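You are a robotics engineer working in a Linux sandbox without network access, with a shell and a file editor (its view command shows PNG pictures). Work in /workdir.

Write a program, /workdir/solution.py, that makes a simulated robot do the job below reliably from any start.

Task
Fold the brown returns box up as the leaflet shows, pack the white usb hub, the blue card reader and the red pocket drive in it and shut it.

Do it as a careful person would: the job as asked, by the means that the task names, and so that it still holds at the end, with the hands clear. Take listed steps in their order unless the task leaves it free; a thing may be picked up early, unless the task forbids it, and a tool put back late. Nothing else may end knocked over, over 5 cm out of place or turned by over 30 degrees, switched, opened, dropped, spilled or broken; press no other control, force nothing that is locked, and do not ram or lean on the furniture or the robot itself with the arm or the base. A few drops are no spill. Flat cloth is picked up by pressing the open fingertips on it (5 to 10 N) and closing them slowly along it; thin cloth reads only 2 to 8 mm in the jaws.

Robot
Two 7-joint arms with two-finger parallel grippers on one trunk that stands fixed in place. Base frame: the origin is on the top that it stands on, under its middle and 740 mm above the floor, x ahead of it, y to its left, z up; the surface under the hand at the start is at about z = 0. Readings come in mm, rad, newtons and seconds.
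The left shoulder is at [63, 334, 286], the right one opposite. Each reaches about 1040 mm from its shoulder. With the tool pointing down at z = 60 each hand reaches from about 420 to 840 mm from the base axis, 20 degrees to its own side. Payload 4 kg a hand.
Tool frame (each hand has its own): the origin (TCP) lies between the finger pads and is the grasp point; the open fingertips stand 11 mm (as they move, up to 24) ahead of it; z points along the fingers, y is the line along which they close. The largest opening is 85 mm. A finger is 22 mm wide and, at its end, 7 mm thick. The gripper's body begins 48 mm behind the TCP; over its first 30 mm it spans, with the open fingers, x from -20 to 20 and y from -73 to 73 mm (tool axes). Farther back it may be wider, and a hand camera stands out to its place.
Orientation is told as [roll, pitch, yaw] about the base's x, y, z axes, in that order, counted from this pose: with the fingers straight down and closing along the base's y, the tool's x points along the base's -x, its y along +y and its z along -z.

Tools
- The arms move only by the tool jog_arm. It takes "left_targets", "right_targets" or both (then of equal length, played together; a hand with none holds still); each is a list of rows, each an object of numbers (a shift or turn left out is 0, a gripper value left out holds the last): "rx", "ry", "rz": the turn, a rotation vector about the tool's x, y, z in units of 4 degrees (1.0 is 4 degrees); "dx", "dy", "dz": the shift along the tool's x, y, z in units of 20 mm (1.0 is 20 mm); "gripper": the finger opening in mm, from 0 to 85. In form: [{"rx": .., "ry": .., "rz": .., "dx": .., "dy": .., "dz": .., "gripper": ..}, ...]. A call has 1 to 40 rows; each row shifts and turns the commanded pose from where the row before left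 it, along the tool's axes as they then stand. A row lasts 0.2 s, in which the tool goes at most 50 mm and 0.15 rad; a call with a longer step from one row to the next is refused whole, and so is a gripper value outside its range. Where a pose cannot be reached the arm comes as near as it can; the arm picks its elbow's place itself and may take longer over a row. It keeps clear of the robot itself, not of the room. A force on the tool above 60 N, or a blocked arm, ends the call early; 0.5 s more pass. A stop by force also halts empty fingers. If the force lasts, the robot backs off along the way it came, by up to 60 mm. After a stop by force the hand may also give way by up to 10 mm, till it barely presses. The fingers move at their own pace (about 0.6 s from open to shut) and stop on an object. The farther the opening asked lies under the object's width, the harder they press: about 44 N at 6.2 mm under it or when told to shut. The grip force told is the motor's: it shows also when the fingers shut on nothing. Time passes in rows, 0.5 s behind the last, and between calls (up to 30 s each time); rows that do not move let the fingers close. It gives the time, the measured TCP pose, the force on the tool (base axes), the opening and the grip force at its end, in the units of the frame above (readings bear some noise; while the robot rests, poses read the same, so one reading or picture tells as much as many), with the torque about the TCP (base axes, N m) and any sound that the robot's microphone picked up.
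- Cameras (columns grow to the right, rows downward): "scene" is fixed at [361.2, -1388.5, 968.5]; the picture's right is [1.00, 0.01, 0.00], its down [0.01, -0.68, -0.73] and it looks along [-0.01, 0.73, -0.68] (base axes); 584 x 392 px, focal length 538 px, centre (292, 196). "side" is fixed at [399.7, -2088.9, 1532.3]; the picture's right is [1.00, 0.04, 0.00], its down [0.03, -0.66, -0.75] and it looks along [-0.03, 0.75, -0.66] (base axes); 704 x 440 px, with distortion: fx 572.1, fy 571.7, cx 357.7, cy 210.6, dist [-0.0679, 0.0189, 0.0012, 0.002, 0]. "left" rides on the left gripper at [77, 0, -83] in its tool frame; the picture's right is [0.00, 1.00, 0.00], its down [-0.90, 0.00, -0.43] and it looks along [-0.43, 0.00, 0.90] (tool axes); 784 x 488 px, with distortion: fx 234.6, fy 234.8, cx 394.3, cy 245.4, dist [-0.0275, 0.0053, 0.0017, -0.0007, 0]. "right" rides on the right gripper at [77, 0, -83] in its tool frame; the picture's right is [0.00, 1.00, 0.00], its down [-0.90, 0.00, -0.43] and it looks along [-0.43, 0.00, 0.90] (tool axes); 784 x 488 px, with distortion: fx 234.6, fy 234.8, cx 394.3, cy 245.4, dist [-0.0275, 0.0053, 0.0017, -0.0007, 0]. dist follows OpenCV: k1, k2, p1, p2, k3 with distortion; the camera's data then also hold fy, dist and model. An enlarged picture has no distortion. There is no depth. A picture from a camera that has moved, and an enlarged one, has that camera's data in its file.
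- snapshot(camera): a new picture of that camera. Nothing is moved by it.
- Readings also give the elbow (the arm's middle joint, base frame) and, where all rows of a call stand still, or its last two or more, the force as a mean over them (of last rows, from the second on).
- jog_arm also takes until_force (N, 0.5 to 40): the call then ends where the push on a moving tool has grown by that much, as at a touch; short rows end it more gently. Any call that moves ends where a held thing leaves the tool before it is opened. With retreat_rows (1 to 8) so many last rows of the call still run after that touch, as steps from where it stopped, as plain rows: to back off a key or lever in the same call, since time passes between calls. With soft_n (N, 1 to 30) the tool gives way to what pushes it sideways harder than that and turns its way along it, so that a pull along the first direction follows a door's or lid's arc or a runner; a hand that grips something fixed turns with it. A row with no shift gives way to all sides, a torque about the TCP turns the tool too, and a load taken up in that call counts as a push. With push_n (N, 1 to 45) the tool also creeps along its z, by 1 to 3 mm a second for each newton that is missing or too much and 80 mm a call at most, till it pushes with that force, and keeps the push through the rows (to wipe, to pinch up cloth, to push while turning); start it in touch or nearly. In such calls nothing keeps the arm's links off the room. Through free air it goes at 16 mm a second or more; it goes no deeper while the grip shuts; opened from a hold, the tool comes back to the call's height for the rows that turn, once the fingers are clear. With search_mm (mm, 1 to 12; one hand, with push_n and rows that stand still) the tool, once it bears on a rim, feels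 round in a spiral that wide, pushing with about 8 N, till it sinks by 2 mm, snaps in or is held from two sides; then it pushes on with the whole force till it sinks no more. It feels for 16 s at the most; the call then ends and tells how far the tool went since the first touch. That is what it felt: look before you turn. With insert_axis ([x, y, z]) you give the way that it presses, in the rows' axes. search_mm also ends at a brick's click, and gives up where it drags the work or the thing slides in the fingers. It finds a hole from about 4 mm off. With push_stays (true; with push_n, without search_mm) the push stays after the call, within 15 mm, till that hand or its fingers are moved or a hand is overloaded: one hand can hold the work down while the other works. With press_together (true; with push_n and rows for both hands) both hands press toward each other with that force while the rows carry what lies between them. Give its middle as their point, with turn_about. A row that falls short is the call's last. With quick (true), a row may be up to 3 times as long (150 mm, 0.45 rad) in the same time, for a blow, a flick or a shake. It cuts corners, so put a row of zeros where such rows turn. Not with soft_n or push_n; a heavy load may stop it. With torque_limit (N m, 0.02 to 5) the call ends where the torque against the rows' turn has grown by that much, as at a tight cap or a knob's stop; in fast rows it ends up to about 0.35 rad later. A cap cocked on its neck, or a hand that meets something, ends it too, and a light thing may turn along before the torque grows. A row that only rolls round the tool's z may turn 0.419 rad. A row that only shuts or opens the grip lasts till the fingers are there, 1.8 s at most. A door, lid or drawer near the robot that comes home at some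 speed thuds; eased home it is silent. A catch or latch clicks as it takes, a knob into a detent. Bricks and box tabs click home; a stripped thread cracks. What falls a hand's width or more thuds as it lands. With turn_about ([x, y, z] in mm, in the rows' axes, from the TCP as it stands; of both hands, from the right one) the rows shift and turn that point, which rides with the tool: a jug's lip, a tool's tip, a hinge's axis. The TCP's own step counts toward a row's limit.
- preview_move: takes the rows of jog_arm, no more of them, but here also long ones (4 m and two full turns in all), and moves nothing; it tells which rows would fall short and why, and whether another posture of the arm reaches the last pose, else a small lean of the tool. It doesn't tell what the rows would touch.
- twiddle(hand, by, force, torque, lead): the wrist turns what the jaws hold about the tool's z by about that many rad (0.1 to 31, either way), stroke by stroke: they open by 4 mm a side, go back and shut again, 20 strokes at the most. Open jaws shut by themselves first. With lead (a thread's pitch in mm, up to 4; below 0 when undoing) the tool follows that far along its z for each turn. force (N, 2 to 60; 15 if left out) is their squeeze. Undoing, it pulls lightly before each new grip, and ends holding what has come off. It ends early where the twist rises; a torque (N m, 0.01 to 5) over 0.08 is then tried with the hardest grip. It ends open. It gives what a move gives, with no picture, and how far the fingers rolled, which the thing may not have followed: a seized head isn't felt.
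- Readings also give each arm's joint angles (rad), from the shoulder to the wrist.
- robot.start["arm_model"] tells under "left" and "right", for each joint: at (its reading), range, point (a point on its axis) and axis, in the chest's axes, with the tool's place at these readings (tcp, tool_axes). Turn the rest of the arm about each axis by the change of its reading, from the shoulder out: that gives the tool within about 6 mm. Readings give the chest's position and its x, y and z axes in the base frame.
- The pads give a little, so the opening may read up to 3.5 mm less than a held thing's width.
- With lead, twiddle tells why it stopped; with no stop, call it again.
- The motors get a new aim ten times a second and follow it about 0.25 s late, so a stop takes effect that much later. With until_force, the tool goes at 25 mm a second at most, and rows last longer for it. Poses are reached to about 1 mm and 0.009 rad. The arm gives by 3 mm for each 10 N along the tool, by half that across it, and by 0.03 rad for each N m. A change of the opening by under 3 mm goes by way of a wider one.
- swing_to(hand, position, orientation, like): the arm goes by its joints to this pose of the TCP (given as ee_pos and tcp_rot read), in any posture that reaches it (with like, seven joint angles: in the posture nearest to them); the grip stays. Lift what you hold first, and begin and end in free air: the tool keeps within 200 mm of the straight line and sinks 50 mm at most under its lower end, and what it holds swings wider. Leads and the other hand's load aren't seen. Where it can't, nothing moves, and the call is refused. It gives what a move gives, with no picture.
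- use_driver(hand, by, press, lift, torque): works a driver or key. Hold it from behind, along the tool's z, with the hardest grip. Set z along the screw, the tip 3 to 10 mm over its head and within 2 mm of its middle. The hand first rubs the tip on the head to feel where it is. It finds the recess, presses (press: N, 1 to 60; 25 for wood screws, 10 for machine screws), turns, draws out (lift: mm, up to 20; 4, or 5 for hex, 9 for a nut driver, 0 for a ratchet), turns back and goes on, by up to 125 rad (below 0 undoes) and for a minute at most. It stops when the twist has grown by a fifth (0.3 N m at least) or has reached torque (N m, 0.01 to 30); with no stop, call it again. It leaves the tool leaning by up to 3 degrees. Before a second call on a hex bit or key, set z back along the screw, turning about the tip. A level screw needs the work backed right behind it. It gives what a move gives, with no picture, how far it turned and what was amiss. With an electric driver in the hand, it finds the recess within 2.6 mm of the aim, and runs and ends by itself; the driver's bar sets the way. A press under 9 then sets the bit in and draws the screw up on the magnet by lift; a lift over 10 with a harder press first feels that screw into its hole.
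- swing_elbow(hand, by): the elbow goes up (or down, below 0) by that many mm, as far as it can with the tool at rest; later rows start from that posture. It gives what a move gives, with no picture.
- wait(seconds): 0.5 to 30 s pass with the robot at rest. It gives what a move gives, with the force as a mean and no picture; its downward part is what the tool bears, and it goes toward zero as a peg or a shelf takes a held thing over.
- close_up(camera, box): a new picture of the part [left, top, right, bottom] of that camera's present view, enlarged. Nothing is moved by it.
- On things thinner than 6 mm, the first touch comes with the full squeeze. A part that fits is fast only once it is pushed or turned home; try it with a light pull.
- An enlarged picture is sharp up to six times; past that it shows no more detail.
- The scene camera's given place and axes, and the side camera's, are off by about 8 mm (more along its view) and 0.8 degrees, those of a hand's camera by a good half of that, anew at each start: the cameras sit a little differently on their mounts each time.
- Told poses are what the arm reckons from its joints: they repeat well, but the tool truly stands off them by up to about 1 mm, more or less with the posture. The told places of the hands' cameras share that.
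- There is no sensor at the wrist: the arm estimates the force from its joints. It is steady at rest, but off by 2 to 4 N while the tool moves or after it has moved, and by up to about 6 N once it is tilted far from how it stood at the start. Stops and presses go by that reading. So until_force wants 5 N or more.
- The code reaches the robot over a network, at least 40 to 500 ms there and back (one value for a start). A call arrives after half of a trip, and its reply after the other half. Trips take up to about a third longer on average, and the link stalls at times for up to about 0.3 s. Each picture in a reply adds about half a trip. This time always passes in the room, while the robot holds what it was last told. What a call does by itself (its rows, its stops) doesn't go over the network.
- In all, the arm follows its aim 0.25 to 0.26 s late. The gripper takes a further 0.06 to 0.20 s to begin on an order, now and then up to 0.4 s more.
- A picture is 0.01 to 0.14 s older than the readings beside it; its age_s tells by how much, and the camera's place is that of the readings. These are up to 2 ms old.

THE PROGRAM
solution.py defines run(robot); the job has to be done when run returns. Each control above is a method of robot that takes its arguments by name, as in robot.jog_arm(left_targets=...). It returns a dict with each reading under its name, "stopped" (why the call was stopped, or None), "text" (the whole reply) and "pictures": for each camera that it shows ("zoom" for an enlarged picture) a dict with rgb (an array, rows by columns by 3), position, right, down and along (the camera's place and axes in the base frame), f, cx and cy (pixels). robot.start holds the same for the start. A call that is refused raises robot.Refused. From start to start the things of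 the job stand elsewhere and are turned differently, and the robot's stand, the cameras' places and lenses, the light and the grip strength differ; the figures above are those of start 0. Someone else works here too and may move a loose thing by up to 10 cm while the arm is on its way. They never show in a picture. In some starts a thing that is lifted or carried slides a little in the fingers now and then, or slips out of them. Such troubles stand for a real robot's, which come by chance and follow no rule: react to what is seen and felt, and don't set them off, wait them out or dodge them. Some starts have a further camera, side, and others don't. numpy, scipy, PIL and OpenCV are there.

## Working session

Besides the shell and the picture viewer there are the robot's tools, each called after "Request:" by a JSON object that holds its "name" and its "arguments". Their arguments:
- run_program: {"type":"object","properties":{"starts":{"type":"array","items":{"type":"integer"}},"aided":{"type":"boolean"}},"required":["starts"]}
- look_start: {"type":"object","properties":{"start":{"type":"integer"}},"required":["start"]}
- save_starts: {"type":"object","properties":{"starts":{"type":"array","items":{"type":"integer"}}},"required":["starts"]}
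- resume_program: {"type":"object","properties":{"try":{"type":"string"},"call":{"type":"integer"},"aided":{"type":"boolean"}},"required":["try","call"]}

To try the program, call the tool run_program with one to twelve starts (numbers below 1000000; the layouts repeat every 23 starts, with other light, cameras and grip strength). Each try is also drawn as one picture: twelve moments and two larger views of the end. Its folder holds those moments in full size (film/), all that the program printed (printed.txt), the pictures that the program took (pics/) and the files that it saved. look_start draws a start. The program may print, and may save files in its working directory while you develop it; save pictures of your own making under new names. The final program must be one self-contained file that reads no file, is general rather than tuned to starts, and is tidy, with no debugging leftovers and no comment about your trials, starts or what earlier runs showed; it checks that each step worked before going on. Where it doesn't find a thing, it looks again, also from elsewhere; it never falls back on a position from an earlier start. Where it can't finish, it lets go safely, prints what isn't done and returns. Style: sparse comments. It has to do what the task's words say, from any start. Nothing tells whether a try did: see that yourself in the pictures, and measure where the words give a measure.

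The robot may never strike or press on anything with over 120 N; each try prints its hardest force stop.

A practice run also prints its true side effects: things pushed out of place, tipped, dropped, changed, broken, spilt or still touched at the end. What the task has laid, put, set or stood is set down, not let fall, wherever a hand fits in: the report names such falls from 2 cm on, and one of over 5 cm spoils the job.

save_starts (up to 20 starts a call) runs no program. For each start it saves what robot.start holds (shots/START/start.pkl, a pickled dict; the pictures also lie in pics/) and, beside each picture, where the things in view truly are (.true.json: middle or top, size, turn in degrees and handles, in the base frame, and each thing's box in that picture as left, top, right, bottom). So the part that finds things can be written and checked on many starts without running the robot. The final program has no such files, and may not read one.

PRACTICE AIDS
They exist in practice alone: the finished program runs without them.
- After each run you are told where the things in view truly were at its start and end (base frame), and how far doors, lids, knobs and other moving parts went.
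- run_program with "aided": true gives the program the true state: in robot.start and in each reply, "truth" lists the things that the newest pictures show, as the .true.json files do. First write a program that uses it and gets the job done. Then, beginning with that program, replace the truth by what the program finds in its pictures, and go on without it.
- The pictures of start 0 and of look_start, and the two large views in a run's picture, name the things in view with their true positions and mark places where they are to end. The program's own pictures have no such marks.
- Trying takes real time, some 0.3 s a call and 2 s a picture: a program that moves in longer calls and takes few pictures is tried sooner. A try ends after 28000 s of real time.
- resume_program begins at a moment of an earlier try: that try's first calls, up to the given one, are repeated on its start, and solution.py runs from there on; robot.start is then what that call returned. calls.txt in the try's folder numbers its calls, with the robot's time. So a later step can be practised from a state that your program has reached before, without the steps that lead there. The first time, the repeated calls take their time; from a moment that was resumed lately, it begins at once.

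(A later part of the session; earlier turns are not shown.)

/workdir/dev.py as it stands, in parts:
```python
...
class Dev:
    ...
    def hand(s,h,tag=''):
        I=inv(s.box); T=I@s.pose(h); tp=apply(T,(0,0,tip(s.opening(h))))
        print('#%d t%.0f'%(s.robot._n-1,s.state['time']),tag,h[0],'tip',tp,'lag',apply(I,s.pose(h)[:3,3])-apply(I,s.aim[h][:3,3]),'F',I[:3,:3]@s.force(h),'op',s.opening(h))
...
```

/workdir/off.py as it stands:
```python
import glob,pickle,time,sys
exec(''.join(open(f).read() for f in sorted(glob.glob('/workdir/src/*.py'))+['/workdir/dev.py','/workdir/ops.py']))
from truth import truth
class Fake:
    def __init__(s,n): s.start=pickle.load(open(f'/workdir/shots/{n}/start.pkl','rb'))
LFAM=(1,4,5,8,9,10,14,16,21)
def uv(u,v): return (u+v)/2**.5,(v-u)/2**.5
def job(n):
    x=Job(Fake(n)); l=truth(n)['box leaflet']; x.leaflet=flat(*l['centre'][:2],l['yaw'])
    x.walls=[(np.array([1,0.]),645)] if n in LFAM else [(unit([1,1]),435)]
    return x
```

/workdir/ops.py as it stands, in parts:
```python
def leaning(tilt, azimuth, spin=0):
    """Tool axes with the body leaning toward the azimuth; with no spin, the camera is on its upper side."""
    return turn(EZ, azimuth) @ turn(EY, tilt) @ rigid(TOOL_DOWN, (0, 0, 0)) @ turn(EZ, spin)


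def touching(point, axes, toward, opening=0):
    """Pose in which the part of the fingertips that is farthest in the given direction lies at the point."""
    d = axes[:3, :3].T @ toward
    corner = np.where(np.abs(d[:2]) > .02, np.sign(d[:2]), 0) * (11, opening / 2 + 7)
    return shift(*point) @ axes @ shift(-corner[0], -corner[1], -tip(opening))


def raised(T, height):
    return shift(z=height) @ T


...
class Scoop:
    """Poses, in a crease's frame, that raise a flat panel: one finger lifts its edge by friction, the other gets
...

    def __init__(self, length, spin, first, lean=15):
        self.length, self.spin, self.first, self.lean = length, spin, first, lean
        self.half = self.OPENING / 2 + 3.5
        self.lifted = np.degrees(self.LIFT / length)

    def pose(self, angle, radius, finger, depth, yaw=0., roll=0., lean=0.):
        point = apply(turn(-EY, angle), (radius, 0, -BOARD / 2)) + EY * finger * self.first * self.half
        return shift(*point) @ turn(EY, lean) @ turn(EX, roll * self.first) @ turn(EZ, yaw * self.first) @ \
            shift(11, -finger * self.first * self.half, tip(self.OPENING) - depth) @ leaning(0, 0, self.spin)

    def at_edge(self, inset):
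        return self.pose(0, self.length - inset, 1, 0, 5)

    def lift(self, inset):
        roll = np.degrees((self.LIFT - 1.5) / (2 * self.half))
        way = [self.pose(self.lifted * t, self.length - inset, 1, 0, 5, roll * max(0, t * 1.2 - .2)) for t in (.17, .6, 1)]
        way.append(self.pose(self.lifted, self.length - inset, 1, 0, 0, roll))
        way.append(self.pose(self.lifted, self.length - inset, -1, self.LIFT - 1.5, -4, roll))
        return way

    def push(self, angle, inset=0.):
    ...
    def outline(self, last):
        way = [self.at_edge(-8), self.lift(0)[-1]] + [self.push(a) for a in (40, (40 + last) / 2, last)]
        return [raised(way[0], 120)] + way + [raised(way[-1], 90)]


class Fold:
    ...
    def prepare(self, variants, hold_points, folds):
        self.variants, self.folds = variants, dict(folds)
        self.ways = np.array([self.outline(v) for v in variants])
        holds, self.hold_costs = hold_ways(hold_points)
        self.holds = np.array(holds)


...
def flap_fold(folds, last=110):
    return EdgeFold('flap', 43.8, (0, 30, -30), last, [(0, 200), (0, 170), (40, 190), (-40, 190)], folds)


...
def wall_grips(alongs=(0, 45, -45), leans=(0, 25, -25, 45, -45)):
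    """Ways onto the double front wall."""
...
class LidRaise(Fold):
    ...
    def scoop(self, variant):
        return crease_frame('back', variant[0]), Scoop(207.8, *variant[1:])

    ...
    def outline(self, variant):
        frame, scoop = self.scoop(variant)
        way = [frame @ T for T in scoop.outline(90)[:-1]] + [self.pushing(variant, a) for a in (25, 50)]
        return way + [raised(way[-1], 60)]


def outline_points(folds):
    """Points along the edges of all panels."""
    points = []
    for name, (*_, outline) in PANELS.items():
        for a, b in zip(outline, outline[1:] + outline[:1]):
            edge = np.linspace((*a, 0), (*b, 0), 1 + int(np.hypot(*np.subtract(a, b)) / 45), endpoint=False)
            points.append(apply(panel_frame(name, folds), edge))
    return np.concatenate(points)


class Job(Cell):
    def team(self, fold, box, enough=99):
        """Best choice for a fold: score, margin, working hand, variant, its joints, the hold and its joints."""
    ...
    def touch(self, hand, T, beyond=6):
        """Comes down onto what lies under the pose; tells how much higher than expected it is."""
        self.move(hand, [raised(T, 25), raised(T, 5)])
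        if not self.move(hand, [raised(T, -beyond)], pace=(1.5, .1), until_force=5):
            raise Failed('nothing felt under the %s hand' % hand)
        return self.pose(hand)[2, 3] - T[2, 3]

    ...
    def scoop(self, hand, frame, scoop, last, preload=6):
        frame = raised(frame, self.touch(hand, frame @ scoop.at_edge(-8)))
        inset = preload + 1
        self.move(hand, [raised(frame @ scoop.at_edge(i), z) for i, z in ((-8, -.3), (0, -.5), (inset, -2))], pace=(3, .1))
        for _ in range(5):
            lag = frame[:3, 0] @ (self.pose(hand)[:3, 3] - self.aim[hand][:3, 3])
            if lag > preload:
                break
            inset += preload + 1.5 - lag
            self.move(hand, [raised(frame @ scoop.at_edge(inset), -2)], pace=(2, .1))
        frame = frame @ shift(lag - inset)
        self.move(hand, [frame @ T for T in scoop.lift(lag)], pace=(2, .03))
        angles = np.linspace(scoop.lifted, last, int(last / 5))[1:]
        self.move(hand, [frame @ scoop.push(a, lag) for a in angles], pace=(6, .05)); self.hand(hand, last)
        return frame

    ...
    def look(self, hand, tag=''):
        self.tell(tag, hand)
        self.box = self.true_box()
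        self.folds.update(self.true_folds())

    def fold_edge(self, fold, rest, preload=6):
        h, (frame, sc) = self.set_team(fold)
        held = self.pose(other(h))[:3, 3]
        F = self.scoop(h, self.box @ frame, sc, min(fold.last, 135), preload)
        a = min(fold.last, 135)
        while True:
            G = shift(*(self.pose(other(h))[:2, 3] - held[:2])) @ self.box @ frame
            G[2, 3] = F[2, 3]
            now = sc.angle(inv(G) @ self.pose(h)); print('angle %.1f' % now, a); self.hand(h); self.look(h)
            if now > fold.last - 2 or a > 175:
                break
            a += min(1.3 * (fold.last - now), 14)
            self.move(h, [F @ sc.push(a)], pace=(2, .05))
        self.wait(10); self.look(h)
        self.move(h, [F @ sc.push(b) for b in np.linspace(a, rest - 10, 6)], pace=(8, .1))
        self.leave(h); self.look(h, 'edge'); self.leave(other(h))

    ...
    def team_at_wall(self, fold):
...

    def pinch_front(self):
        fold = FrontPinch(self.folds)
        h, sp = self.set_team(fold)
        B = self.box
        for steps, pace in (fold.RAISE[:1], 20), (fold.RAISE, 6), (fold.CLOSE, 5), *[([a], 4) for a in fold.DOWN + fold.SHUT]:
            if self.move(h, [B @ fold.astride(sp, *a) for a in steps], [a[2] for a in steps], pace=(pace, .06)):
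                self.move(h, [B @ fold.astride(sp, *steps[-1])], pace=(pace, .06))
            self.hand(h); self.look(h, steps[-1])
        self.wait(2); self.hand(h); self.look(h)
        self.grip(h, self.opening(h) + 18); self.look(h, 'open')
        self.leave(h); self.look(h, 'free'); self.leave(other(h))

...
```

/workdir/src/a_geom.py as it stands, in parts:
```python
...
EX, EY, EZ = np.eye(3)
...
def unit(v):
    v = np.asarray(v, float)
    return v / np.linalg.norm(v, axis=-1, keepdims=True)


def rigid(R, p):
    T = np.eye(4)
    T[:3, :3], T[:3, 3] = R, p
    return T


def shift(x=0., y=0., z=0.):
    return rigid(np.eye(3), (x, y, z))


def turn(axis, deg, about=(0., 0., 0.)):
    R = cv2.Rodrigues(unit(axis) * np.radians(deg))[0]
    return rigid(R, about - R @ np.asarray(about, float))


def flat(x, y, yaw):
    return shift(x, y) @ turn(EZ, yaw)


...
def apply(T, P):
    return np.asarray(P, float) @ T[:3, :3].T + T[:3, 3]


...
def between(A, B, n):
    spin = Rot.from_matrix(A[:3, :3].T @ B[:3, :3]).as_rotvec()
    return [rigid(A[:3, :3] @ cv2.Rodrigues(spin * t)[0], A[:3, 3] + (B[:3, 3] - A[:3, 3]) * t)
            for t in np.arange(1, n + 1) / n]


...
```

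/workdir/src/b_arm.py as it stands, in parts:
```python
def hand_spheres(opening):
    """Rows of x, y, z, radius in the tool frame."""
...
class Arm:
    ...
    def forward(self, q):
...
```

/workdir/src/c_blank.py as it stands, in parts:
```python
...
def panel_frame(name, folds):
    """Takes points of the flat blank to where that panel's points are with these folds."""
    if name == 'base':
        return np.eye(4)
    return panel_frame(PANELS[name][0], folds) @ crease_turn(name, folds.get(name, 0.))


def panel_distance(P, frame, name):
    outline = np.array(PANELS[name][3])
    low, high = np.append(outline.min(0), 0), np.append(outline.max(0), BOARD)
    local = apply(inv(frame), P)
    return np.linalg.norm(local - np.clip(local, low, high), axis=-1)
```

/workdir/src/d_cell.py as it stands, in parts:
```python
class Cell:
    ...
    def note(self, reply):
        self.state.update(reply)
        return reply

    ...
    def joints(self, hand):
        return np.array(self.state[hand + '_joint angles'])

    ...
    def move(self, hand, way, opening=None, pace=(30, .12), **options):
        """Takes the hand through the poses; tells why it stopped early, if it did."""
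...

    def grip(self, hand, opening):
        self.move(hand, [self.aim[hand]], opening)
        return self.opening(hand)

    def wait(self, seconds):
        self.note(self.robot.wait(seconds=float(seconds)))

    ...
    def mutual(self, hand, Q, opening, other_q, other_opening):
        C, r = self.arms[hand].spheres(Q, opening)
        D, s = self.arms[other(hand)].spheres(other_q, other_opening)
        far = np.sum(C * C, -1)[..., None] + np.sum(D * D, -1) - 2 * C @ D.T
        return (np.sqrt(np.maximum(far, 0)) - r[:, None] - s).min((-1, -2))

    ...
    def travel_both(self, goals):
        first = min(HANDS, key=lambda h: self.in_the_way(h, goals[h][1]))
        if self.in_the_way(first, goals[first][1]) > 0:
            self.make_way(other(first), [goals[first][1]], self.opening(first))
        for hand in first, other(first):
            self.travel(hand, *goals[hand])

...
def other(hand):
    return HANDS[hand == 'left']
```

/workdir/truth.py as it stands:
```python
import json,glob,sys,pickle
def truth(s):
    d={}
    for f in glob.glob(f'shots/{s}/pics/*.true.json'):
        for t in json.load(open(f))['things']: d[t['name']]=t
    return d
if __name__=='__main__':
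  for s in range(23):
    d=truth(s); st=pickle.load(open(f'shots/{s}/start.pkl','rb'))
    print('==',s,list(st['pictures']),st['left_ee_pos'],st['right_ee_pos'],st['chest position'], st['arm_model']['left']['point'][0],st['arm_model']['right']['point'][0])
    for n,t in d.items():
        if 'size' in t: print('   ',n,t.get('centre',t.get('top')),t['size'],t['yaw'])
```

Request:
{"name": "resume_program", "arguments": {"try": "runs/050_start22", "call": 409, "aided": true}}

```text
start 22: the program ran to its end; ended at 913 s after 16 calls; force stops 0; side effects: ret box lid is still touched; ret box flap is still touched; picture: runs/051_start22/film.png
truly, at the start (base frame, mm): brown returns box middle [245.0, -306.0, 2.0], turned 44.0 degrees; white usb hub middle [475.0, -635.0, 9.0], turned 104.0 degrees; brown returns box inside top [244.0, -305.0, 3.0], turned 44.0 degrees; blue card reader middle [448.0, -490.0, 9.0], turned -36.0 degrees; red pocket drive middle [559.0, -428.0, 8.0], turned -60.0 degrees; box leaflet middle [420.0, -53.0, 133.0], turned -55.0 degrees; brown returns box inner wall middle [361.0, -427.0, 2.0], turned to -0.0 degrees (shut 90.0, open 0.0); brown returns box wall top middle [340.0, -405.0, 2.0], turned to -0.0 degrees (shut 90.0, open 0.0); brown returns box front wall middle [320.0, -384.0, 2.0], turned to -0.0 degrees (shut 90.0, open 0.0); brown returns box left front ear middle [231.0, -469.0, 2.0], turned to -0.0 degrees (shut 90.0, open 0.0); brown returns box right front ear middle [408.0, -298.0, 2.0], turned to -0.0 degrees (shut 90.0, open 0.0); brown returns box right side middle [333.0, -220.0, 2.0], turned to 0.0 degrees (shut 90.0, open 0.0)
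truly, at the end (base frame, mm): brown returns box middle [134.0, -114.0, 12.0], turned -155.0 degrees; white usb hub middle [523.0, -806.0, 9.0], turned 45.0 degrees; brown returns box inside top [135.0, -116.0, 13.0], turned -155.0 degrees; blue card reader middle [594.0, -721.0, 9.0], turned -135.0 degrees; red pocket drive middle [707.0, -396.0, 8.0], turned -135.0 degrees; brown returns box back wall middle [173.0, -200.0, 45.0], turned to 53.4 degrees (shut 90.0, open 0.0); brown returns box lid flap middle [182.0, -217.0, 207.0], turned to 133.9 degrees (shut 90.0, open 0.0); brown returns box lid middle [184.0, -223.0, 144.0], turned to 20.0 degrees (shut 90.0, open 0.0); brown returns box right back ear middle [105.0, -211.0, 48.0], turned to 87.4 degrees (shut 90.0, open 0.0); brown returns box left back ear middle [227.0, -155.0, 48.0], turned to 87.4 degrees (shut 90.0, open 0.0); brown returns box right lid wing middle [93.0, -243.0, 151.0], turned to 91.5 degrees (shut 90.0, open 0.0); brown returns box left lid wing middle [261.0, -166.0, 151.0], turned to 85.2 degrees (shut 90.0, open 0.0); brown returns box right side middle [45.0, -152.0, 38.0], turned to 89.9 degrees (shut 90.0, open 0.0); brown returns box left side middle [220.0, -71.0, 38.0], turned to 89.9 degrees (shut 90.0, open 0.0); brown returns box wall top middle [99.0, -37.0, 55.0], turned to 81.9 degrees (shut 90.0, open 0.0); brown returns box inner wall middle [102.0, -44.0, 30.0], turned to 97.2 degrees (shut 90.0, open 0.0)
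truly, parts that move: brown returns box inner wall turns from 90 (shut) to 0 (open) degrees: -0 at the start, -0 to 98.9 on the way, 97.2 at the end; brown returns box wall top turns from 90 (shut) to 0 (open) degrees: -0 at the start, -0 to 81.9 on the way, 81.9 at the end; brown returns box front wall turns from 90 (shut) to 0 (open) degrees: -0 at the start, -0 to 90.4 on the way, 89.5 at the end; brown returns box left front ear turns from 90 (shut) to 0 (open) degrees: -0 at the start, -0 to 89.9 on the way, 89.6 at the end; brown returns box right front ear turns from 90 (shut) to 0 (open) degrees: -0 at the start, -0 to -0 on the way, -0 at the end; brown returns box right side turns from 90 (shut) to 0 (open) degrees: 0 at the start, 0 to 90 on the way, 89.9 at the end; brown returns box back wall turns from 90 (shut) to 0 (open) degrees: -1.1 at the start, -1.2 to 90.5 on the way, 53.4 at the end; brown returns box right back ear turns from 90 (shut) to 0 (open) degrees: 84.8 at the start, 84.7 to 90 on the way, 87.4 at the end
#1 t883  box [294.0, -337.0, 2.0] -120.0 0 inner=99 front=90 rim=82 flap=99 lid=34 wing+=92 side-=90 wing-=95 side+=90 back=90 ear++=90
#3 t885  box [291.0, -336.0, 2.0] -121.0 0 
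#5 t887  box [238.0, -290.0, 2.0] -127.0 0 lid=24 wing-=85 back=76
#5 t887  r tip [ 46.7  90.2 167.3] lag [ 0.1 -0.  -0.1] F [-0.2  0.1  1.2] op 40.0
#6 t894  r tip [ 45.4  -5.2 150.8] lag [ 0.4  0.8 -1.2] F [ 0.1 -0.4  0.7] op 40.0
#7 t894 45 box [143.0, -166.0, 2.0] -143.0 0 lid=20 back=54 ear++=87 ear-+=88
#8 t899  r tip [ 44.7  93.1 147.9] lag [0. 0. 0.] F [1.7 1.4 0.4] op 40.0
#9 t899  box [120.0, -98.0, 2.0] -152.0 0 lid=24 back=50
#10 t903  r tip [ 41.1 169.9 147.8] lag [-0.1  0.  -0.1] F [0.8 1.3 0.4] op 40.0
#11 t903  box [120.0, -98.0, 2.0] -152.0 0 
#13 t906  box [134.0, -114.0, 12.0] -155.0 7 flap=134 lid=20 back=53
#15 t912  box [134.0, -114.0, 12.0] -155.0 7 
#16 t912  box [134.0, -114.0, 12.0] -155.0 7
```

```bash
cd /workdir && cat > t.py <<'EOF'
from off import *
W={('side',1):90,('side',-1):90,'front':90,'rim':85,'inner':95,('wing',1):92,('wing',-1):92,'flap':99,'back':90}
for along,lean in [(0,25),(45,45),(60,35),(60,45),(70,45),(60,55),(70,55),(75,30)]:
  for T in wall_grips((along,),(lean,)):
    out=[]
    for op in (9,25):
      b=hand_spheres(op); C=apply(T[1],b[:,:3])
      out.append([round(min((panel_distance(C,panel_frame(n,{**W,'lid':l}),n)-b[:,3]).min() for n in ['lid','flap',('wing',1),('wing',-1)])) for l in (34,41,50,55,60,65,70)])
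    print(along,lean,T[1][:3,3],T[1][2,0].round(1),out,(C[:,2]-b[:,3]).min().round())
EOF
python3 t.py
```

```text
0 25 [ -6.  -78.2  41.1] 0.4 [[0, -13, -15, -16, -16, -16, -17], [0, -13, -15, -16, -16, -16, -17]] 19.0
0 25 [ -6.  -78.2  41.1] -0.4 [[0, -13, -15, -16, -16, -16, -17], [0, -13, -15, -16, -16, -16, -17]] 19.0
45 45 [ 31.4 -78.2  40.4] 0.7 [[12, -5, -19, -18, -20, -20, -19], [12, -5, -19, -18, -20, -20, -19]] 21.0
45 45 [ 31.4 -78.2  40.4] -0.7 [[11, -5, -19, -18, -20, -20, -19], [11, -5, -19, -18, -20, -20, -19]] 21.0
60 35 [ 50.4 -78.2  40.3] 0.6 [[7, -7, -12, -17, -19, -17, -17], [7, -7, -12, -17, -19, -17, -17]] 19.0
60 35 [ 50.4 -78.2  40.3] -0.6 [[7, -7, -12, -17, -19, -17, -17], [7, -7, -12, -17, -19, -17, -17]] 19.0
60 45 [ 46.4 -78.2  40.4] 0.7 [[18, 4, -6, -12, -20, -18, -16], [18, 4, -6, -12, -20, -18, -16]] 21.0
60 45 [ 46.4 -78.2  40.4] -0.7 [[10, 0, -6, -12, -20, -18, -16], [10, 0, -6, -12, -20, -18, -16]] 21.0
70 45 [ 56.4 -78.2  40.4] 0.7 [[22, 11, -4, -13, -23, -23, -23], [21, 10, -6, -15, -23, -23, -23]] 21.0
70 45 [ 56.4 -78.2  40.4] -0.7 [[10, 1, -4, -13, -23, -23, -23], [10, 1, -6, -15, -23, -23, -23]] 21.0
60 55 [ 42.2 -78.2  41.5] 0.8 [[21, 16, 2, -7, -16, -19, -17], [21, 14, 0, -9, -16, -19, -17]] 23.0
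60 55 [ 42.2 -78.2  41.5] -0.8 [[13, 0, 0, -7, -16, -19, -17], [13, 0, 0, -9, -16, -19, -17]] 6.0
70 55 [ 52.2 -78.2  41.5] 0.8 [[20, 16, 0, -9, -19, -23, -23], [20, 13, -2, -11, -20, -23, -23]] 23.0
70 55 [ 52.2 -78.2  41.5] -0.8 [[16, 5, 0, -9, -19, -23, -23], [16, 5, -2, -11, -20, -23, -23]] 6.0
75 30 [ 67.2 -78.2  40.6] 0.5 [[9, -1, -10, -20, -23, -23, -23], [9, -1, -12, -22, -23, -23, -23]] 19.0
75 30 [ 67.2 -78.2  40.6] -0.5 [[9, -1, -10, -20, -23, -23, -23], [9, -1, -12, -22, -23, -23, -23]] 19.0
```

```bash
cd /workdir && python3 - <<'EOF'
s=open('ops.py').read()
s=s.replace('''def outline_points(folds):''','''class LidShut(Fold):
    opening = 40

    def __init__(self, folds):
        self.prepare([(spin, lean) for spin in (0, 180) for lean in (10, 25)], [], folds)
        stops = [touching((0, -84, 38), leaning(tilt, -90, spin), EY, 60) for tilt in (30, 45) for spin in (0, 180)]
        self.holds, self.hold_costs = np.array([[shift(0, -25, 70) @ T, T] for T in stops]), 0.

    def pushing(self, variant, total):
        spin, lean = variant
        lid = np.interp(total, (0, 76, 124, 200), (0, 22, 34, 110))
        frame = panel_frame('lid', {'back': total - lid, 'lid': lid})
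        axes = leaning(np.interp(total, (60, 170), (lean + 10, lean - 5)), 90, spin)
        return touching(apply(frame, (0, 262, 0)), axes, frame[:3, 2], self.opening)

    def outline(self, variant):
        way = [self.pushing(variant, total) for total in (55, 90, 124, 150, 180)]
        return [raised(way[0], 70)] + way + [raised(way[-1], 90)]


def outline_points(folds):''')
open('ops.py','w').write(s)
EOF
cat > e1.py <<'EOF'
class X(Dev,Job): pass
TRAY={('side',1):90,('side',-1):90,'front':90,'rim':85,'inner':95,**{('ear',s,e):87 for s in(1,-1) for e in (1,-1)}}
def run(robot):
    x=X(robot); x.leaflet=flat(420,-53,-55); x.walls=[(unit([1,1]),435)]; x.folds={**TRAY,('wing',1):92,('wing',-1):95,'flap':99}
    x.look('scene'); B=x.box; h='right'
    x.wait(10)
    f=LidShut(x.folds)
    x.move(h,[B@f.pushing((0,10),a) for a in range(120,54,-5)],pace=(15,.1)); x.move(h,[raised(x.aim[h],70)]); x.look('scene','rest')
    x.grip('left',30)
    x.move('left',[x.aim['left']@shift(z=-70)]); x.look('scene'); B=x.box
    f=LidShut(x.folds)
    _, margin, h, i, Q, hold, H = x.team(f,B); print(margin,h,i,hold[1][:3,2]); v=f.variants[i]
    x.grip(other(h),60)
    x.travel_both({h:(B@f.ways[i,0],Q[0]),other(h):(B@hold[0],H[0])})
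    x.move(other(h),[B@shift(0,-20)@hold[1],B@hold[1]],pace=(10,.1))
    x.move(h,[B@f.ways[i,1]]); a0=55
    for last in (100,124,140,155,165,172,178,182):
        st=x.move(h,[B@f.pushing(v,a) for a in np.linspace(a0,last,8)[1:]],pace=(8,.05),until_force=12); a0=last
        x.hand(h); x.look('scene',last)
        if st: break
    x.wait(3); x.hand(h); x.look(other(h))
    x.move(h,[raised(x.aim[h],80)],pace=(5,.1)); x.look('scene'); x.wait(5); x.look('scene'); x.look('left')
EOF
./m; cat > t.py <<'EOF'
from off import *
x=job(22)
W={('side',1):90,('side',-1):90,'front':90,'rim':85,'inner':95,('wing',1):92,('wing',-1):92,'flap':99,'back':54,'lid':22,**{('ear',s,e):87 for s in(1,-1) for e in (1,-1)}}
print(x.team(LidShut(W),flat(294,-337,-120))[:4])
EOF
python3 t.py
```

```text
(np.float64(9.482715733865717), np.float64(9.482715733865717), 'right', np.int64(3))
```

Request:
{"name": "resume_program", "arguments": {"try": "runs/050_start22", "call": 409, "aided": true}}

```text
start 22: the program crashed; ended at 935 s after 15 calls; force stops 0; side effects: none; picture: runs/052_start22/film.png
truly, at the start (base frame, mm): brown returns box middle [245.0, -306.0, 2.0], turned 44.0 degrees; white usb hub middle [475.0, -635.0, 9.0], turned 104.0 degrees; brown returns box inside top [244.0, -305.0, 3.0], turned 44.0 degrees; blue card reader middle [448.0, -490.0, 9.0], turned -36.0 degrees; red pocket drive middle [559.0, -428.0, 8.0], turned -60.0 degrees; box leaflet middle [420.0, -53.0, 133.0], turned -55.0 degrees; brown returns box inner wall middle [361.0, -427.0, 2.0], turned to -0.0 degrees (shut 90.0, open 0.0); brown returns box wall top middle [340.0, -405.0, 2.0], turned to -0.0 degrees (shut 90.0, open 0.0); brown returns box front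 wall middle [320.0, -384.0, 2.0], turned to -0.0 degrees (shut 90.0, open 0.0); brown returns box left front ear middle [231.0, -469.0, 2.0], turned to -0.0 degrees (shut 90.0, open 0.0); brown returns box right front ear middle [408.0, -298.0, 2.0], turned to -0.0 degrees (shut 90.0, open 0.0); brown returns box right side middle [333.0, -220.0, 2.0], turned to 0.0 degrees (shut 90.0, open 0.0)
truly, at the end (base frame, mm): brown returns box middle [293.0, -337.0, 2.0], turned -120.0 degrees; white usb hub middle [523.0, -806.0, 9.0], turned 45.0 degrees; brown returns box inside top [295.0, -338.0, 3.0], turned -120.0 degrees; blue card reader middle [594.0, -721.0, 9.0], turned -135.0 degrees; red pocket drive middle [707.0, -396.0, 8.0], turned -135.0 degrees; brown returns box lid flap middle [441.0, -423.0, 181.0], turned to 99.6 degrees (shut 90.0, open 0.0); brown returns box lid middle [428.0, -415.0, 106.0], turned to 17.1 degrees (shut 90.0, open 0.0); brown returns box left lid wing middle [459.0, -329.0, 119.0], turned to 94.9 degrees (shut 90.0, open 0.0); brown returns box right lid wing middle [368.0, -486.0, 119.0], turned to 91.6 degrees (shut 90.0, open 0.0); brown returns box wall top middle [226.0, -297.0, 55.0], turned to 82.0 degrees (shut 90.0, open 0.0); brown returns box left front ear middle [259.0, -239.0, 28.0], turned to 89.6 degrees (shut 90.0, open 0.0); brown returns box front wall middle [223.0, -296.0, 28.0], turned to 89.5 degrees (shut 90.0, open 0.0); brown returns box inner wall middle [229.0, -299.0, 29.0], turned to 97.1 degrees (shut 90.0, open 0.0); brown returns box left side middle [342.0, -253.0, 28.0], turned to 90.0 degrees (shut 90.0, open 0.0); brown returns box back wall middle [380.0, -387.0, 20.0], turned to 44.7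 degrees (shut 90.0, open 0.0); brown returns box left back ear middle [396.0, -319.0, 28.0], turned to 86.8 degrees (shut 90.0, open 0.0)
truly, parts that move: brown returns box inner wall turns from 90 (shut) to 0 (open) degrees: -0 at the start, -0 to 98.6 on the way, 97.1 at the end; brown returns box wall top turns from 90 (shut) to 0 (open) degrees: -0 at the start, -0 to 82 on the way, 82 at the end; brown returns box front wall turns from 90 (shut) to 0 (open) degrees: -0 at the start, -0 to 89.8 on the way, 89.5 at the end; brown returns box left front ear turns from 90 (shut) to 0 (open) degrees: -0 at the start, -0 to 89.6 on the way, 89.6 at the end; brown returns box right front ear turns from 90 (shut) to 0 (open) degrees: -0 at the start, -0 to -0 on the way, -0 at the end; brown returns box right side turns from 90 (shut) to 0 (open) degrees: 0 at the start, 0 to 89.9 on the way, 89.9 at the end; brown returns box lid flap turns from 90 (shut) to 0 (open) degrees: 99.1 at the start, 99.1 to 99.6 on the way, 99.6 at the end; brown returns box lid turns from 90 (shut) to 0 (open) degrees: 34.5 at the start, 17.1 to 34.5 on the way, 17.1 at the end
#1 t883  box [294.0, -337.0, 2.0] -120.0 0 ear--=90 inner=99 front=90 rim=82 flap=99 lid=34 wing+=92 side-=90 wing-=95 side+=90 ear-+=90 back=90
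#6 t906 rest box [294.0, -337.0, 2.0] -120.0 0 lid=17 ear-+=87 back=45
#9 t909  box [293.0, -337.0, 2.0] -120.0 0 
8.640461527663874 right 3 [-0.   0.7 -0.7]
Traceback (most recent call last):
  File "solution.py", line 983, in run
    x.travel_both({h:(B@f.ways[i,0],Q[0]),other(h):(B@hold[0],H[0])})
    ~~~~~~~~~~~~~^^^^^^^^^^^^^^^^^^^^^^^^^^^^^^^^^^^^^^^^^^^^^^^^^^^^
  File "solution.py", line 414, in travel_both
    self.travel(hand, *goals[hand])
    ~~~~~~~~~~~^^^^^^^^^^^^^^^^^^^^
  File "solution.py", line 387, in travel
    if self.swing(hand, pose, posture):
       ~~~~~~~~~~^^^^^^^^^^^^^^^^^^^^^
  File "solution.py", line 300, in swing
    reply = self.note(self.robot.swing_to(hand=hand, position=T[:3, 3].tolist(), orientation=turned.tolist(),
                      ~~~~~~~~~~~~~~~~~~~^^^^^^^^^^^^^^^^^^^^^^^^^^^^^^^^^^^^^^^^^^^^^^^^^^^^^^^^^^^^^^^^^^^^
Refused: it found no way there; nothing moved
```

```bash
cd /workdir && tail -8 runs/052_start22/calls.txt; ls runs/052_start22/film
```

```text
416 907.9 s jog_arm
417 909.3 s jog_arm
418 909.6 s snapshot
419 911.1 s jog_arm
420 919.3 s swing_to
421 921.8 s swing_to
422 924.0 s swing_to
423 934.5 s swing_to
00_883s.png
01_883s.png
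02_883s.png
03_883s.png
04_883s.png
05_906s.png
06_906s.png
07_910s.png
08_910s.png
09_910s.png
10_935s.png
11_935s.png
```

View /workdir/runs/052_start22/film.png

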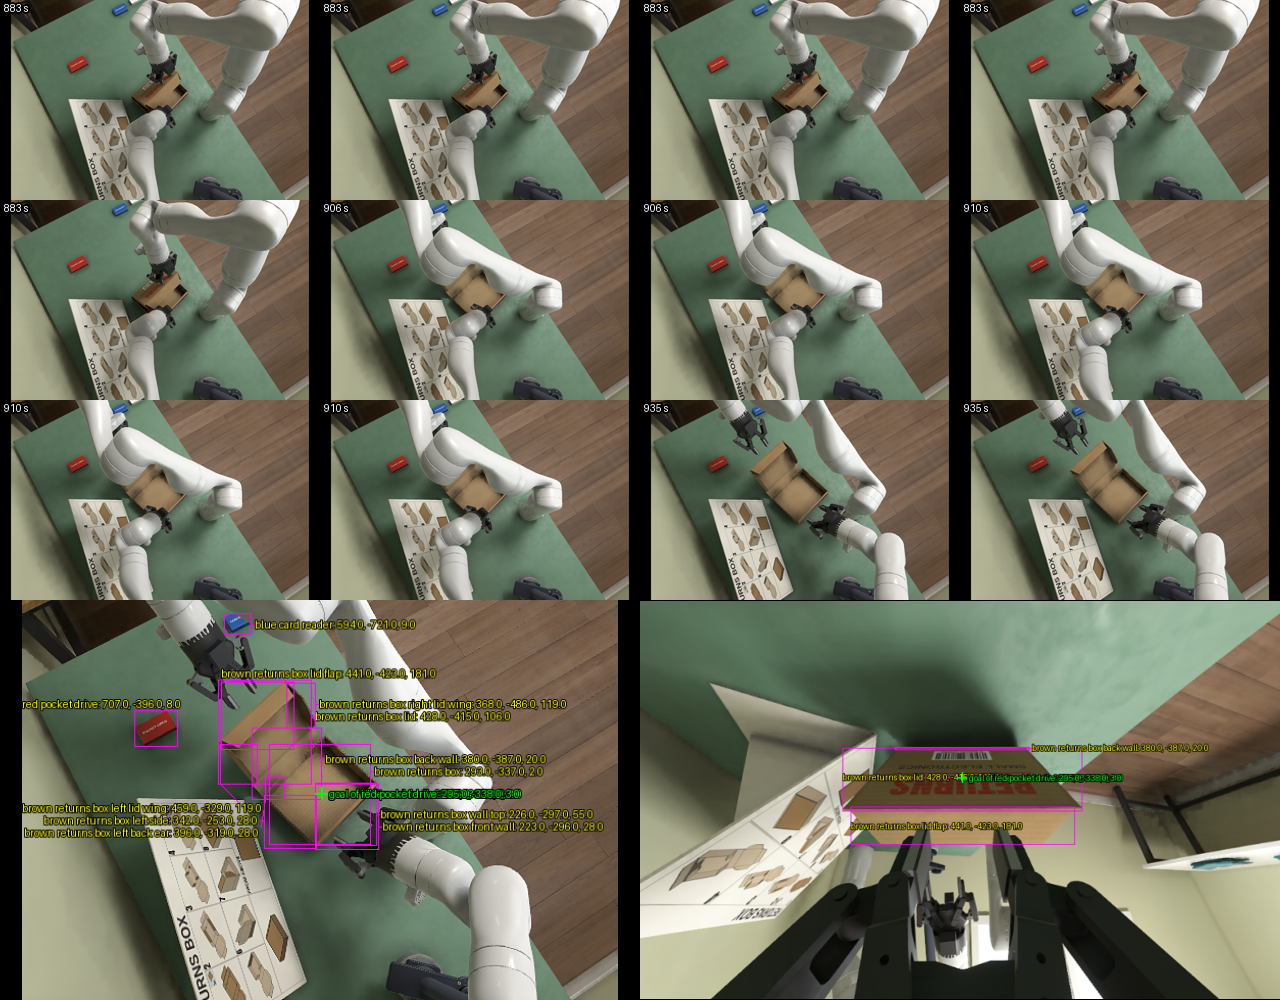

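```bash
cd /workdir && python3 - <<'EOF'
s=open('ops.py').read()
s=s.replace("""        stops = [touching((0, -84, 38), leaning(tilt, -90, spin), EY, 60) for tilt in (30, 45) for spin in (0, 180)]
""","""        stops = [touching((0, -84, 32), turn(EY, roll) @ leaning(tilt, -90, spin), EY, 50)
                 for tilt in (15, 25, 40) for roll in (0, 20, -20) for spin in (0, 180)]
""")
open('ops.py','w').write(s)
s=open('src/d_cell.py').read()
s=s.replace("""        reply = self.note(self.robot.swing_to(hand=hand, position=T[:3, 3].tolist(), orientation=turned.tolist(),
                                              like=q.tolist()))
""","""        try:
            reply = self.note(self.robot.swing_to(hand=hand, position=T[:3, 3].tolist(), orientation=turned.tolist(),
                                                  like=q.tolist()))
        except self.robot.Refused:
            print('REFUSED', hand, self.mutual(hand, np.array([self.joints(hand), q]), self.opening(hand), self.joints(other(hand)), 40))
            P, _, R = self.arms[hand].forward(np.linspace(self.joints(hand), q, 9)[1:-1])
            return self.move(hand, [rigid(r, p) for r, p in zip(R, P[:, 7])] + [T])
""")
open('src/d_cell.py','w').write(s)
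EOF
cat > e1.py <<'EOF'
class X(Dev,Job): pass
TRAY={('side',1):90,('side',-1):90,'front':90,'rim':85,'inner':95,**{('ear',s,e):87 for s in(1,-1) for e in (1,-1)}}
def run(robot):
    x=X(robot); x.leaflet=flat(420,-53,-55); x.walls=[(unit([1,1]),435)]; x.folds={**TRAY,('wing',1):92,('wing',-1):95,'flap':99}
    x.look('scene'); B=x.box; h='right'
    f=LidShut(x.folds)
    _, margin, h, i, Q, hold, H = x.team(f,B); print(margin,h,i,hold[1][:3,2]); v=f.variants[i]
    x.grip(other(h),50)
    x.travel_both({h:(B@f.ways[i,0],Q[0]),other(h):(B@hold[0],H[0])})
    x.move(other(h),[B@shift(0,-20)@hold[1],B@hold[1]],pace=(10,.1))
    x.move(h,[B@f.ways[i,1]]); a0=45
    for last in (100,124,140,155,165,172,178,182):
        st=x.move(h,[B@f.pushing(v,a) for a in np.linspace(a0,last,8)[1:]],pace=(8,.05),until_force=12); a0=last
        x.hand(h); x.look('scene',last)
        if st: break
    x.wait(3); x.hand(h); x.look(other(h))
    x.move(h,[raised(x.aim[h],80)],pace=(5,.1)); x.look('scene'); x.wait(5); x.look('scene'); x.look('left')
EOF
sed -i 's/for total in (55, 90, 124, 150, 180)/for total in (45, 90, 124, 150, 180)/' ops.py; ./m
```

```text
(no output)
```

Request:
{"name": "resume_program", "arguments": {"try": "runs/052_start22", "call": 418, "aided": true}}

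```text
start 22: the program ran to its end; ended at 976 s after 30 calls; force stops 0; side effects: ret box flap is still touched; picture: runs/053_start22/film.png
truly, at the start (base frame, mm): brown returns box middle [245.0, -306.0, 2.0], turned 44.0 degrees; white usb hub middle [475.0, -635.0, 9.0], turned 104.0 degrees; brown returns box inside top [244.0, -305.0, 3.0], turned 44.0 degrees; blue card reader middle [448.0, -490.0, 9.0], turned -36.0 degrees; red pocket drive middle [559.0, -428.0, 8.0], turned -60.0 degrees; box leaflet middle [420.0, -53.0, 133.0], turned -55.0 degrees; brown returns box inner wall middle [361.0, -427.0, 2.0], turned to -0.0 degrees (shut 90.0, open 0.0); brown returns box wall top middle [340.0, -405.0, 2.0], turned to -0.0 degrees (shut 90.0, open 0.0); brown returns box front wall middle [320.0, -384.0, 2.0], turned to -0.0 degrees (shut 90.0, open 0.0); brown returns box left front ear middle [231.0, -469.0, 2.0], turned to -0.0 degrees (shut 90.0, open 0.0); brown returns box right front ear middle [408.0, -298.0, 2.0], turned to -0.0 degrees (shut 90.0, open 0.0); brown returns box right side middle [333.0, -220.0, 2.0], turned to 0.0 degrees (shut 90.0, open 0.0)
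truly, at the end (base frame, mm): brown returns box middle [293.0, -336.0, 2.0], turned -120.0 degrees; white usb hub middle [523.0, -806.0, 9.0], turned 45.0 degrees; blue card reader middle [594.0, -721.0, 9.0], turned -135.0 degrees; red pocket drive middle [707.0, -396.0, 8.0], turned -135.0 degrees; brown returns box front wall middle [222.0, -295.0, 28.0], turned to 89.5 degrees (shut 90.0, open 0.0); brown returns box wall top middle [225.0, -297.0, 55.0], turned to 82.2 degrees (shut 90.0, open 0.0); brown returns box inner wall middle [228.0, -299.0, 29.0], turned to 97.0 degrees (shut 90.0, open 0.0); brown returns box lid flap middle [247.0, -309.0, 111.0], turned to 98.8 degrees (shut 90.0, open 0.0); brown returns box lid middle [311.0, -346.0, 93.0], turned to 65.6 degrees (shut 90.0, open 0.0); brown returns box right lid wing middle [255.0, -419.0, 77.0], turned to 91.5 degrees (shut 90.0, open 0.0); brown returns box left lid wing middle [345.0, -261.0, 77.0], turned to 94.9 degrees (shut 90.0, open 0.0); brown returns box left side middle [341.0, -252.0, 28.0], turned to 89.9 degrees (shut 90.0, open 0.0); brown returns box right side middle [245.0, -420.0, 28.0], turned to 89.9 degrees (shut 90.0, open 0.0); brown returns box back wall middle [366.0, -378.0, 28.0], turned to 84.0 degrees (shut 90.0, open 0.0); box leaflet middle [420.0, -53.0, 133.0], turned -55.0 degrees
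truly, parts that move: brown returns box inner wall turns from 90 (shut) to 0 (open) degrees: -0 at the start, -0 to 98.6 on the way, 97 at the end; brown returns box wall top turns from 90 (shut) to 0 (open) degrees: -0 at the start, -0 to 82.2 on the way, 82.2 at the end; brown returns box front wall turns from 90 (shut) to 0 (open) degrees: -0 at the start, -0 to 89.8 on the way, 89.5 at the end; brown returns box left front ear turns from 90 (shut) to 0 (open) degrees: -0 at the start, -0 to 89.6 on the way, 89.6 at the end; brown returns box right front ear turns from 90 (shut) to 0 (open) degrees: -0 at the start, -0 to -0 on the way, -0 at the end; brown returns box right side turns from 90 (shut) to 0 (open) degrees: 0 at the start, 0 to 89.9 on the way, 89.9 at the end; brown returns box lid flap turns from 90 (shut) to 0 (open) degrees: 99.1 at the start, 98.8 to 99.6 on the way, 98.8 at the end; brown returns box lid turns from 90 (shut) to 0 (open) degrees: 34.5 at the start, 17.1 to 91.7 on the way, 65.6 at the end
#1 t910  box [293.0, -337.0, 2.0] -120.0 0 flap=100 ear--=90 rim=82 inner=97 front=90 side-=90 lid=17 wing-=95 wing+=92 ear-+=87 side+=90
24.56469023784834 right 3 [ 0.3  0.6 -0.7]
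#8 t941  r tip [  0.4  86.6 171.8] lag [ 0.5 -0.3 -0.5] F [-0.4  0.7  0.9] op 40.0
#9 t941 100 box [293.0, -336.0, 2.0] -120.0 0 lid=23 back=76 ear++=87
#10 t945  r tip [  0.8  21.  155.8] lag [-0.2 -0.8 -0.4] F [-0.4 -0.   0.6] op 40.0
#11 t945 124 box [293.0, -336.0, 2.0] -120.0 1 lid=33 back=90 ear++=90
#12 t948  r tip [  0.8  -5.  133.5] lag [-0.1 -0.4  0.3] F [0.8 1.3 1.3] op 40.0
#13 t948 140 box [293.0, -335.0, 3.0] -120.0 1 lid=49
#14 t950  r tip [  1.7 -22.6 105.6] lag [-0.1 -0.5 -0.1] F [0.3 1.3 2.7] op 40.0
#15 t950 155 box [293.0, -335.0, 2.0] -120.0 0 lid=64
#16 t953  r tip [  1.4 -50.6  92.8] lag [-0.3 -0.  -0.2] F [0.3 0.4 2.5] op 40.0
#17 t953 165 box [293.0, -335.0, 2.0] -120.0 0 lid=74
#18 t956  r tip [  1.8 -53.2  77.8] lag [0.1 0.6 0.2] F [ 0.2 -0.7  2. ] op 40.0
#19 t956 172 box [293.0, -336.0, 2.0] -120.0 0 lid=81
#20 t958  r tip [  0.8 -55.8  64.6] lag [-0.  -0.1  0.2] F [ 0.  -0.8  2.7] op 40.0
#21 t958 178 box [293.0, -336.0, 2.0] -120.0 0 lid=87
#22 t961  r tip [  0.9 -55.4  55.5] lag [0.1 0.4 0. ] F [-0.7  0.2  2.7] op 40.0
#23 t961 182 box [293.0, -336.0, 2.0] -120.0 0 lid=92
#24 t965  r tip [  0.9 -55.4  55.6] lag [0.1 0.4 0.1] F [-1.1 -0.2  1.9] op 40.0
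#25 t965  box [293.0, -336.0, 2.0] -120.0 0 
#27 t969  box [293.0, -336.0, 2.0] -120.0 0 lid=66 back=84
#29 t975  box [293.0, -336.0, 2.0] -120.0 0 
#30 t975  box [293.0, -336.0, 2.0] -120.0 0
```

```bash
cd /workdir && cp ops.py bak/ops_053.py
python3 - <<'EOF'
s=open('ops.py').read()
s=s.replace("def __init__(self, length, spin, first, lean=15):\n        self.length, self.spin, self.first, self.lean = length, spin, first, lean","def __init__(self, length, spin, first, lean=15, outside=8):\n        self.length, self.spin, self.first, self.lean, self.outside = length, spin, first, lean, outside")
s=s.replace("way = [self.at_edge(-8), self.lift(0)[-1]]","way = [self.at_edge(-self.outside), self.lift(0)[-1]]")
s=s.replace("self.touch(hand, frame @ scoop.at_edge(-8))","self.touch(hand, frame @ scoop.at_edge(-scoop.outside))").replace("((-8, -.3), (0, -.5)","((-scoop.outside, .3), (0, -.5)")
s=s.replace("Scoop(207.8, *variant[1:])","Scoop(207.8, *variant[1:], outside=32)")
s=s.replace("for a in (25, 50)]\n        return way + [raised(way[-1], 60)]","for a in (15, 32)]\n        return way + [raised(way[-1], 60)]")
a=s.index('class LidShut'); b=s.index('def outline_points')
s=s[:a]+'''class LidShut(Fold):
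    opening = 40

    def __init__(self, folds):
        self.prepare([(spin, lean) for spin in (0, 180) for lean in (10, 25)], [], folds)
        axes = [turn(EY, roll) @ leaning(tilt, -90, spin) for tilt in (22, 32) for roll in (0, 20, -20) for spin in (0, 180)]
        stops = [touching((0, -84, 35), A, EY) for A in axes]
        self.holds, self.hold_costs = np.array([[shift(0, -25, 70) @ T, T] for T in stops]), 0.

    def pushing(self, variant, total, radius=128):
        spin, lean = variant
        lid = np.interp(total, (0, 76, 124, 200), (0, 22, 34, 110))
        frame = panel_frame('lid', {'back': total - lid, 'lid': lid})
        axes = leaning(np.interp(total, (60, 170), (lean + 10, lean - 5)), 90, spin)
        return touching(apply(frame, (0, 134.6 + np.interp(total, (90, 140), (128, 100)), 0)), axes, frame[:3, 2], self.opening)

    def outline(self, variant):
        way = [self.pushing(variant, total) for total in (45, 90, 124, 150, 180)]
        return [raised(way[0], 70)] + way + [raised(way[-1], 90)]


'''+s[b:]
s=s.replace("def fold_edge(self, fold, rest, preload=6):","def fold_edge(self, fold, rest, preload=6, hold=10):").replace("self.wait(10); self.look(h)","self.wait(hold); self.look(h)")
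s=s.replace('''    def pinch_front(self):''','''    def raise_lid(self):
        f = LidRaise(self.folds)
        h, v = self.team_at_wall(f); B = self.box
        frame, sc = f.scoop(v)
        self.scoop(h, B @ frame, sc, 50, 4); self.look(h, 50)
        way = [B @ frame @ sc.push(a, 2) for a in range(53, 91, 3)] + [B @ f.pushing(v, a) for a in range(3, 33, 3)]
        self.move(h, way, pace=(10, .05)); self.hand(h); self.look('scene', 'up')
        self.wait(10)
        self.move(h, way[::-2] + [shift(*B[:3, 1] * 45) @ way[0]], pace=(20, .1))
        self.move(h, [raised(self.aim[h], 70)])
        self.grip(other(h), 30)
        self.move(other(h), [self.aim[other(h)] @ shift(z=-85)]); self.look('scene', 'rest')

    def shut_lid(self):
        f = LidShut(self.folds); B = self.box
        _, margin, h, i, Q, hold, H = self.team(f, B); print(margin, h, i, hold[1][:3, 2]); v = f.variants[i]; g = other(h)
        self.grip(g, 0); self.grip(h, f.opening)
        self.travel_both({h: (B @ f.ways[i, 0], Q[0]), g: (B @ hold[0], H[0])})
        guide = lambda y, z: B @ shift(0, y + 84, z - 35) @ hold[1]
        self.move(g, [guide(-104, 35), guide(-84, 35)], pace=(10, .1))
        self.move(h, [B @ f.pushing(v, a) for a in np.linspace(45, 158, 30)], pace=(12, .05)); self.hand(h); self.look('scene', 'hooked')
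        self.move(g, [guide(-112, 45), guide(-112, 80)], pace=(10, .1)); self.look('scene', 'free')
        for y in (-85, -72, -62):
            self.move(g, [guide(y, 80)], pace=(4, .1)); self.hand(h); self.hand(g); self.look('scene', y)
        for total, y, z in ((161, -63, 76), (164, -64.5, 73), (167.5, -66, 70)):
            self.move_both({h: [B @ f.pushing(v, total)], g: [guide(y, z)]}, 3); self.hand(h); self.hand(g); self.look('scene', total)
        self.move(g, [guide(-95, 72)], pace=(5, .1)); self.hand(h); self.look('scene', 'let go')
        self.move(h, [B @ f.pushing(v, a) for a in range(170, 183, 2)], pace=(4, .05)); self.hand(h); self.look('scene', 'shut')
        self.wait(5)
        self.move(h, [raised(self.aim[h], 90)], pace=(8, .1)); self.look('scene'); self.wait(20); self.look('scene'); self.look(h)

    def pinch_front(self):''')
open('ops.py','w').write(s)
s=open('src/d_cell.py').read()
s=s.replace('''    def grip(self, hand, opening):''','''    def move_both(self, ways, steps):
        rows = {}
        for hand, way in ways.items():
            fine = [T for a, b in zip([self.aim[hand]] + way, way) for T in between(a, b, steps)]
            rows[hand + '_targets'] = self.rows(hand, fine, None, (50, .15))
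        stopped = self.note(self.robot.jog_arm(**rows))['stopped']
        for hand, way in ways.items():
            self.aim[hand] = self.pose(hand) if stopped else way[-1]
        return stopped

    def grip(self, hand, opening):''')
open('src/d_cell.py','w').write(s)
EOF
cat > e1.py <<'EOF'
class X(Dev,Job): pass
TRAY={('side',1):90,('side',-1):90,'front':90,'rim':85,'inner':95,**{('ear',s,e):87 for s in(1,-1) for e in (1,-1)}}
def run(robot):
    x=X(robot); x.leaflet=flat(420,-53,-55); x.walls=[(unit([1,1]),435)]; x.folds={**TRAY,('wing',1):92,('wing',-1):95}
    x.look('right')
    x.fold_edge(flap_fold(x.folds,120),60,hold=2)
    x.raise_lid()
    x.shut_lid()
EOF
./m
```

```text
(no output)
```

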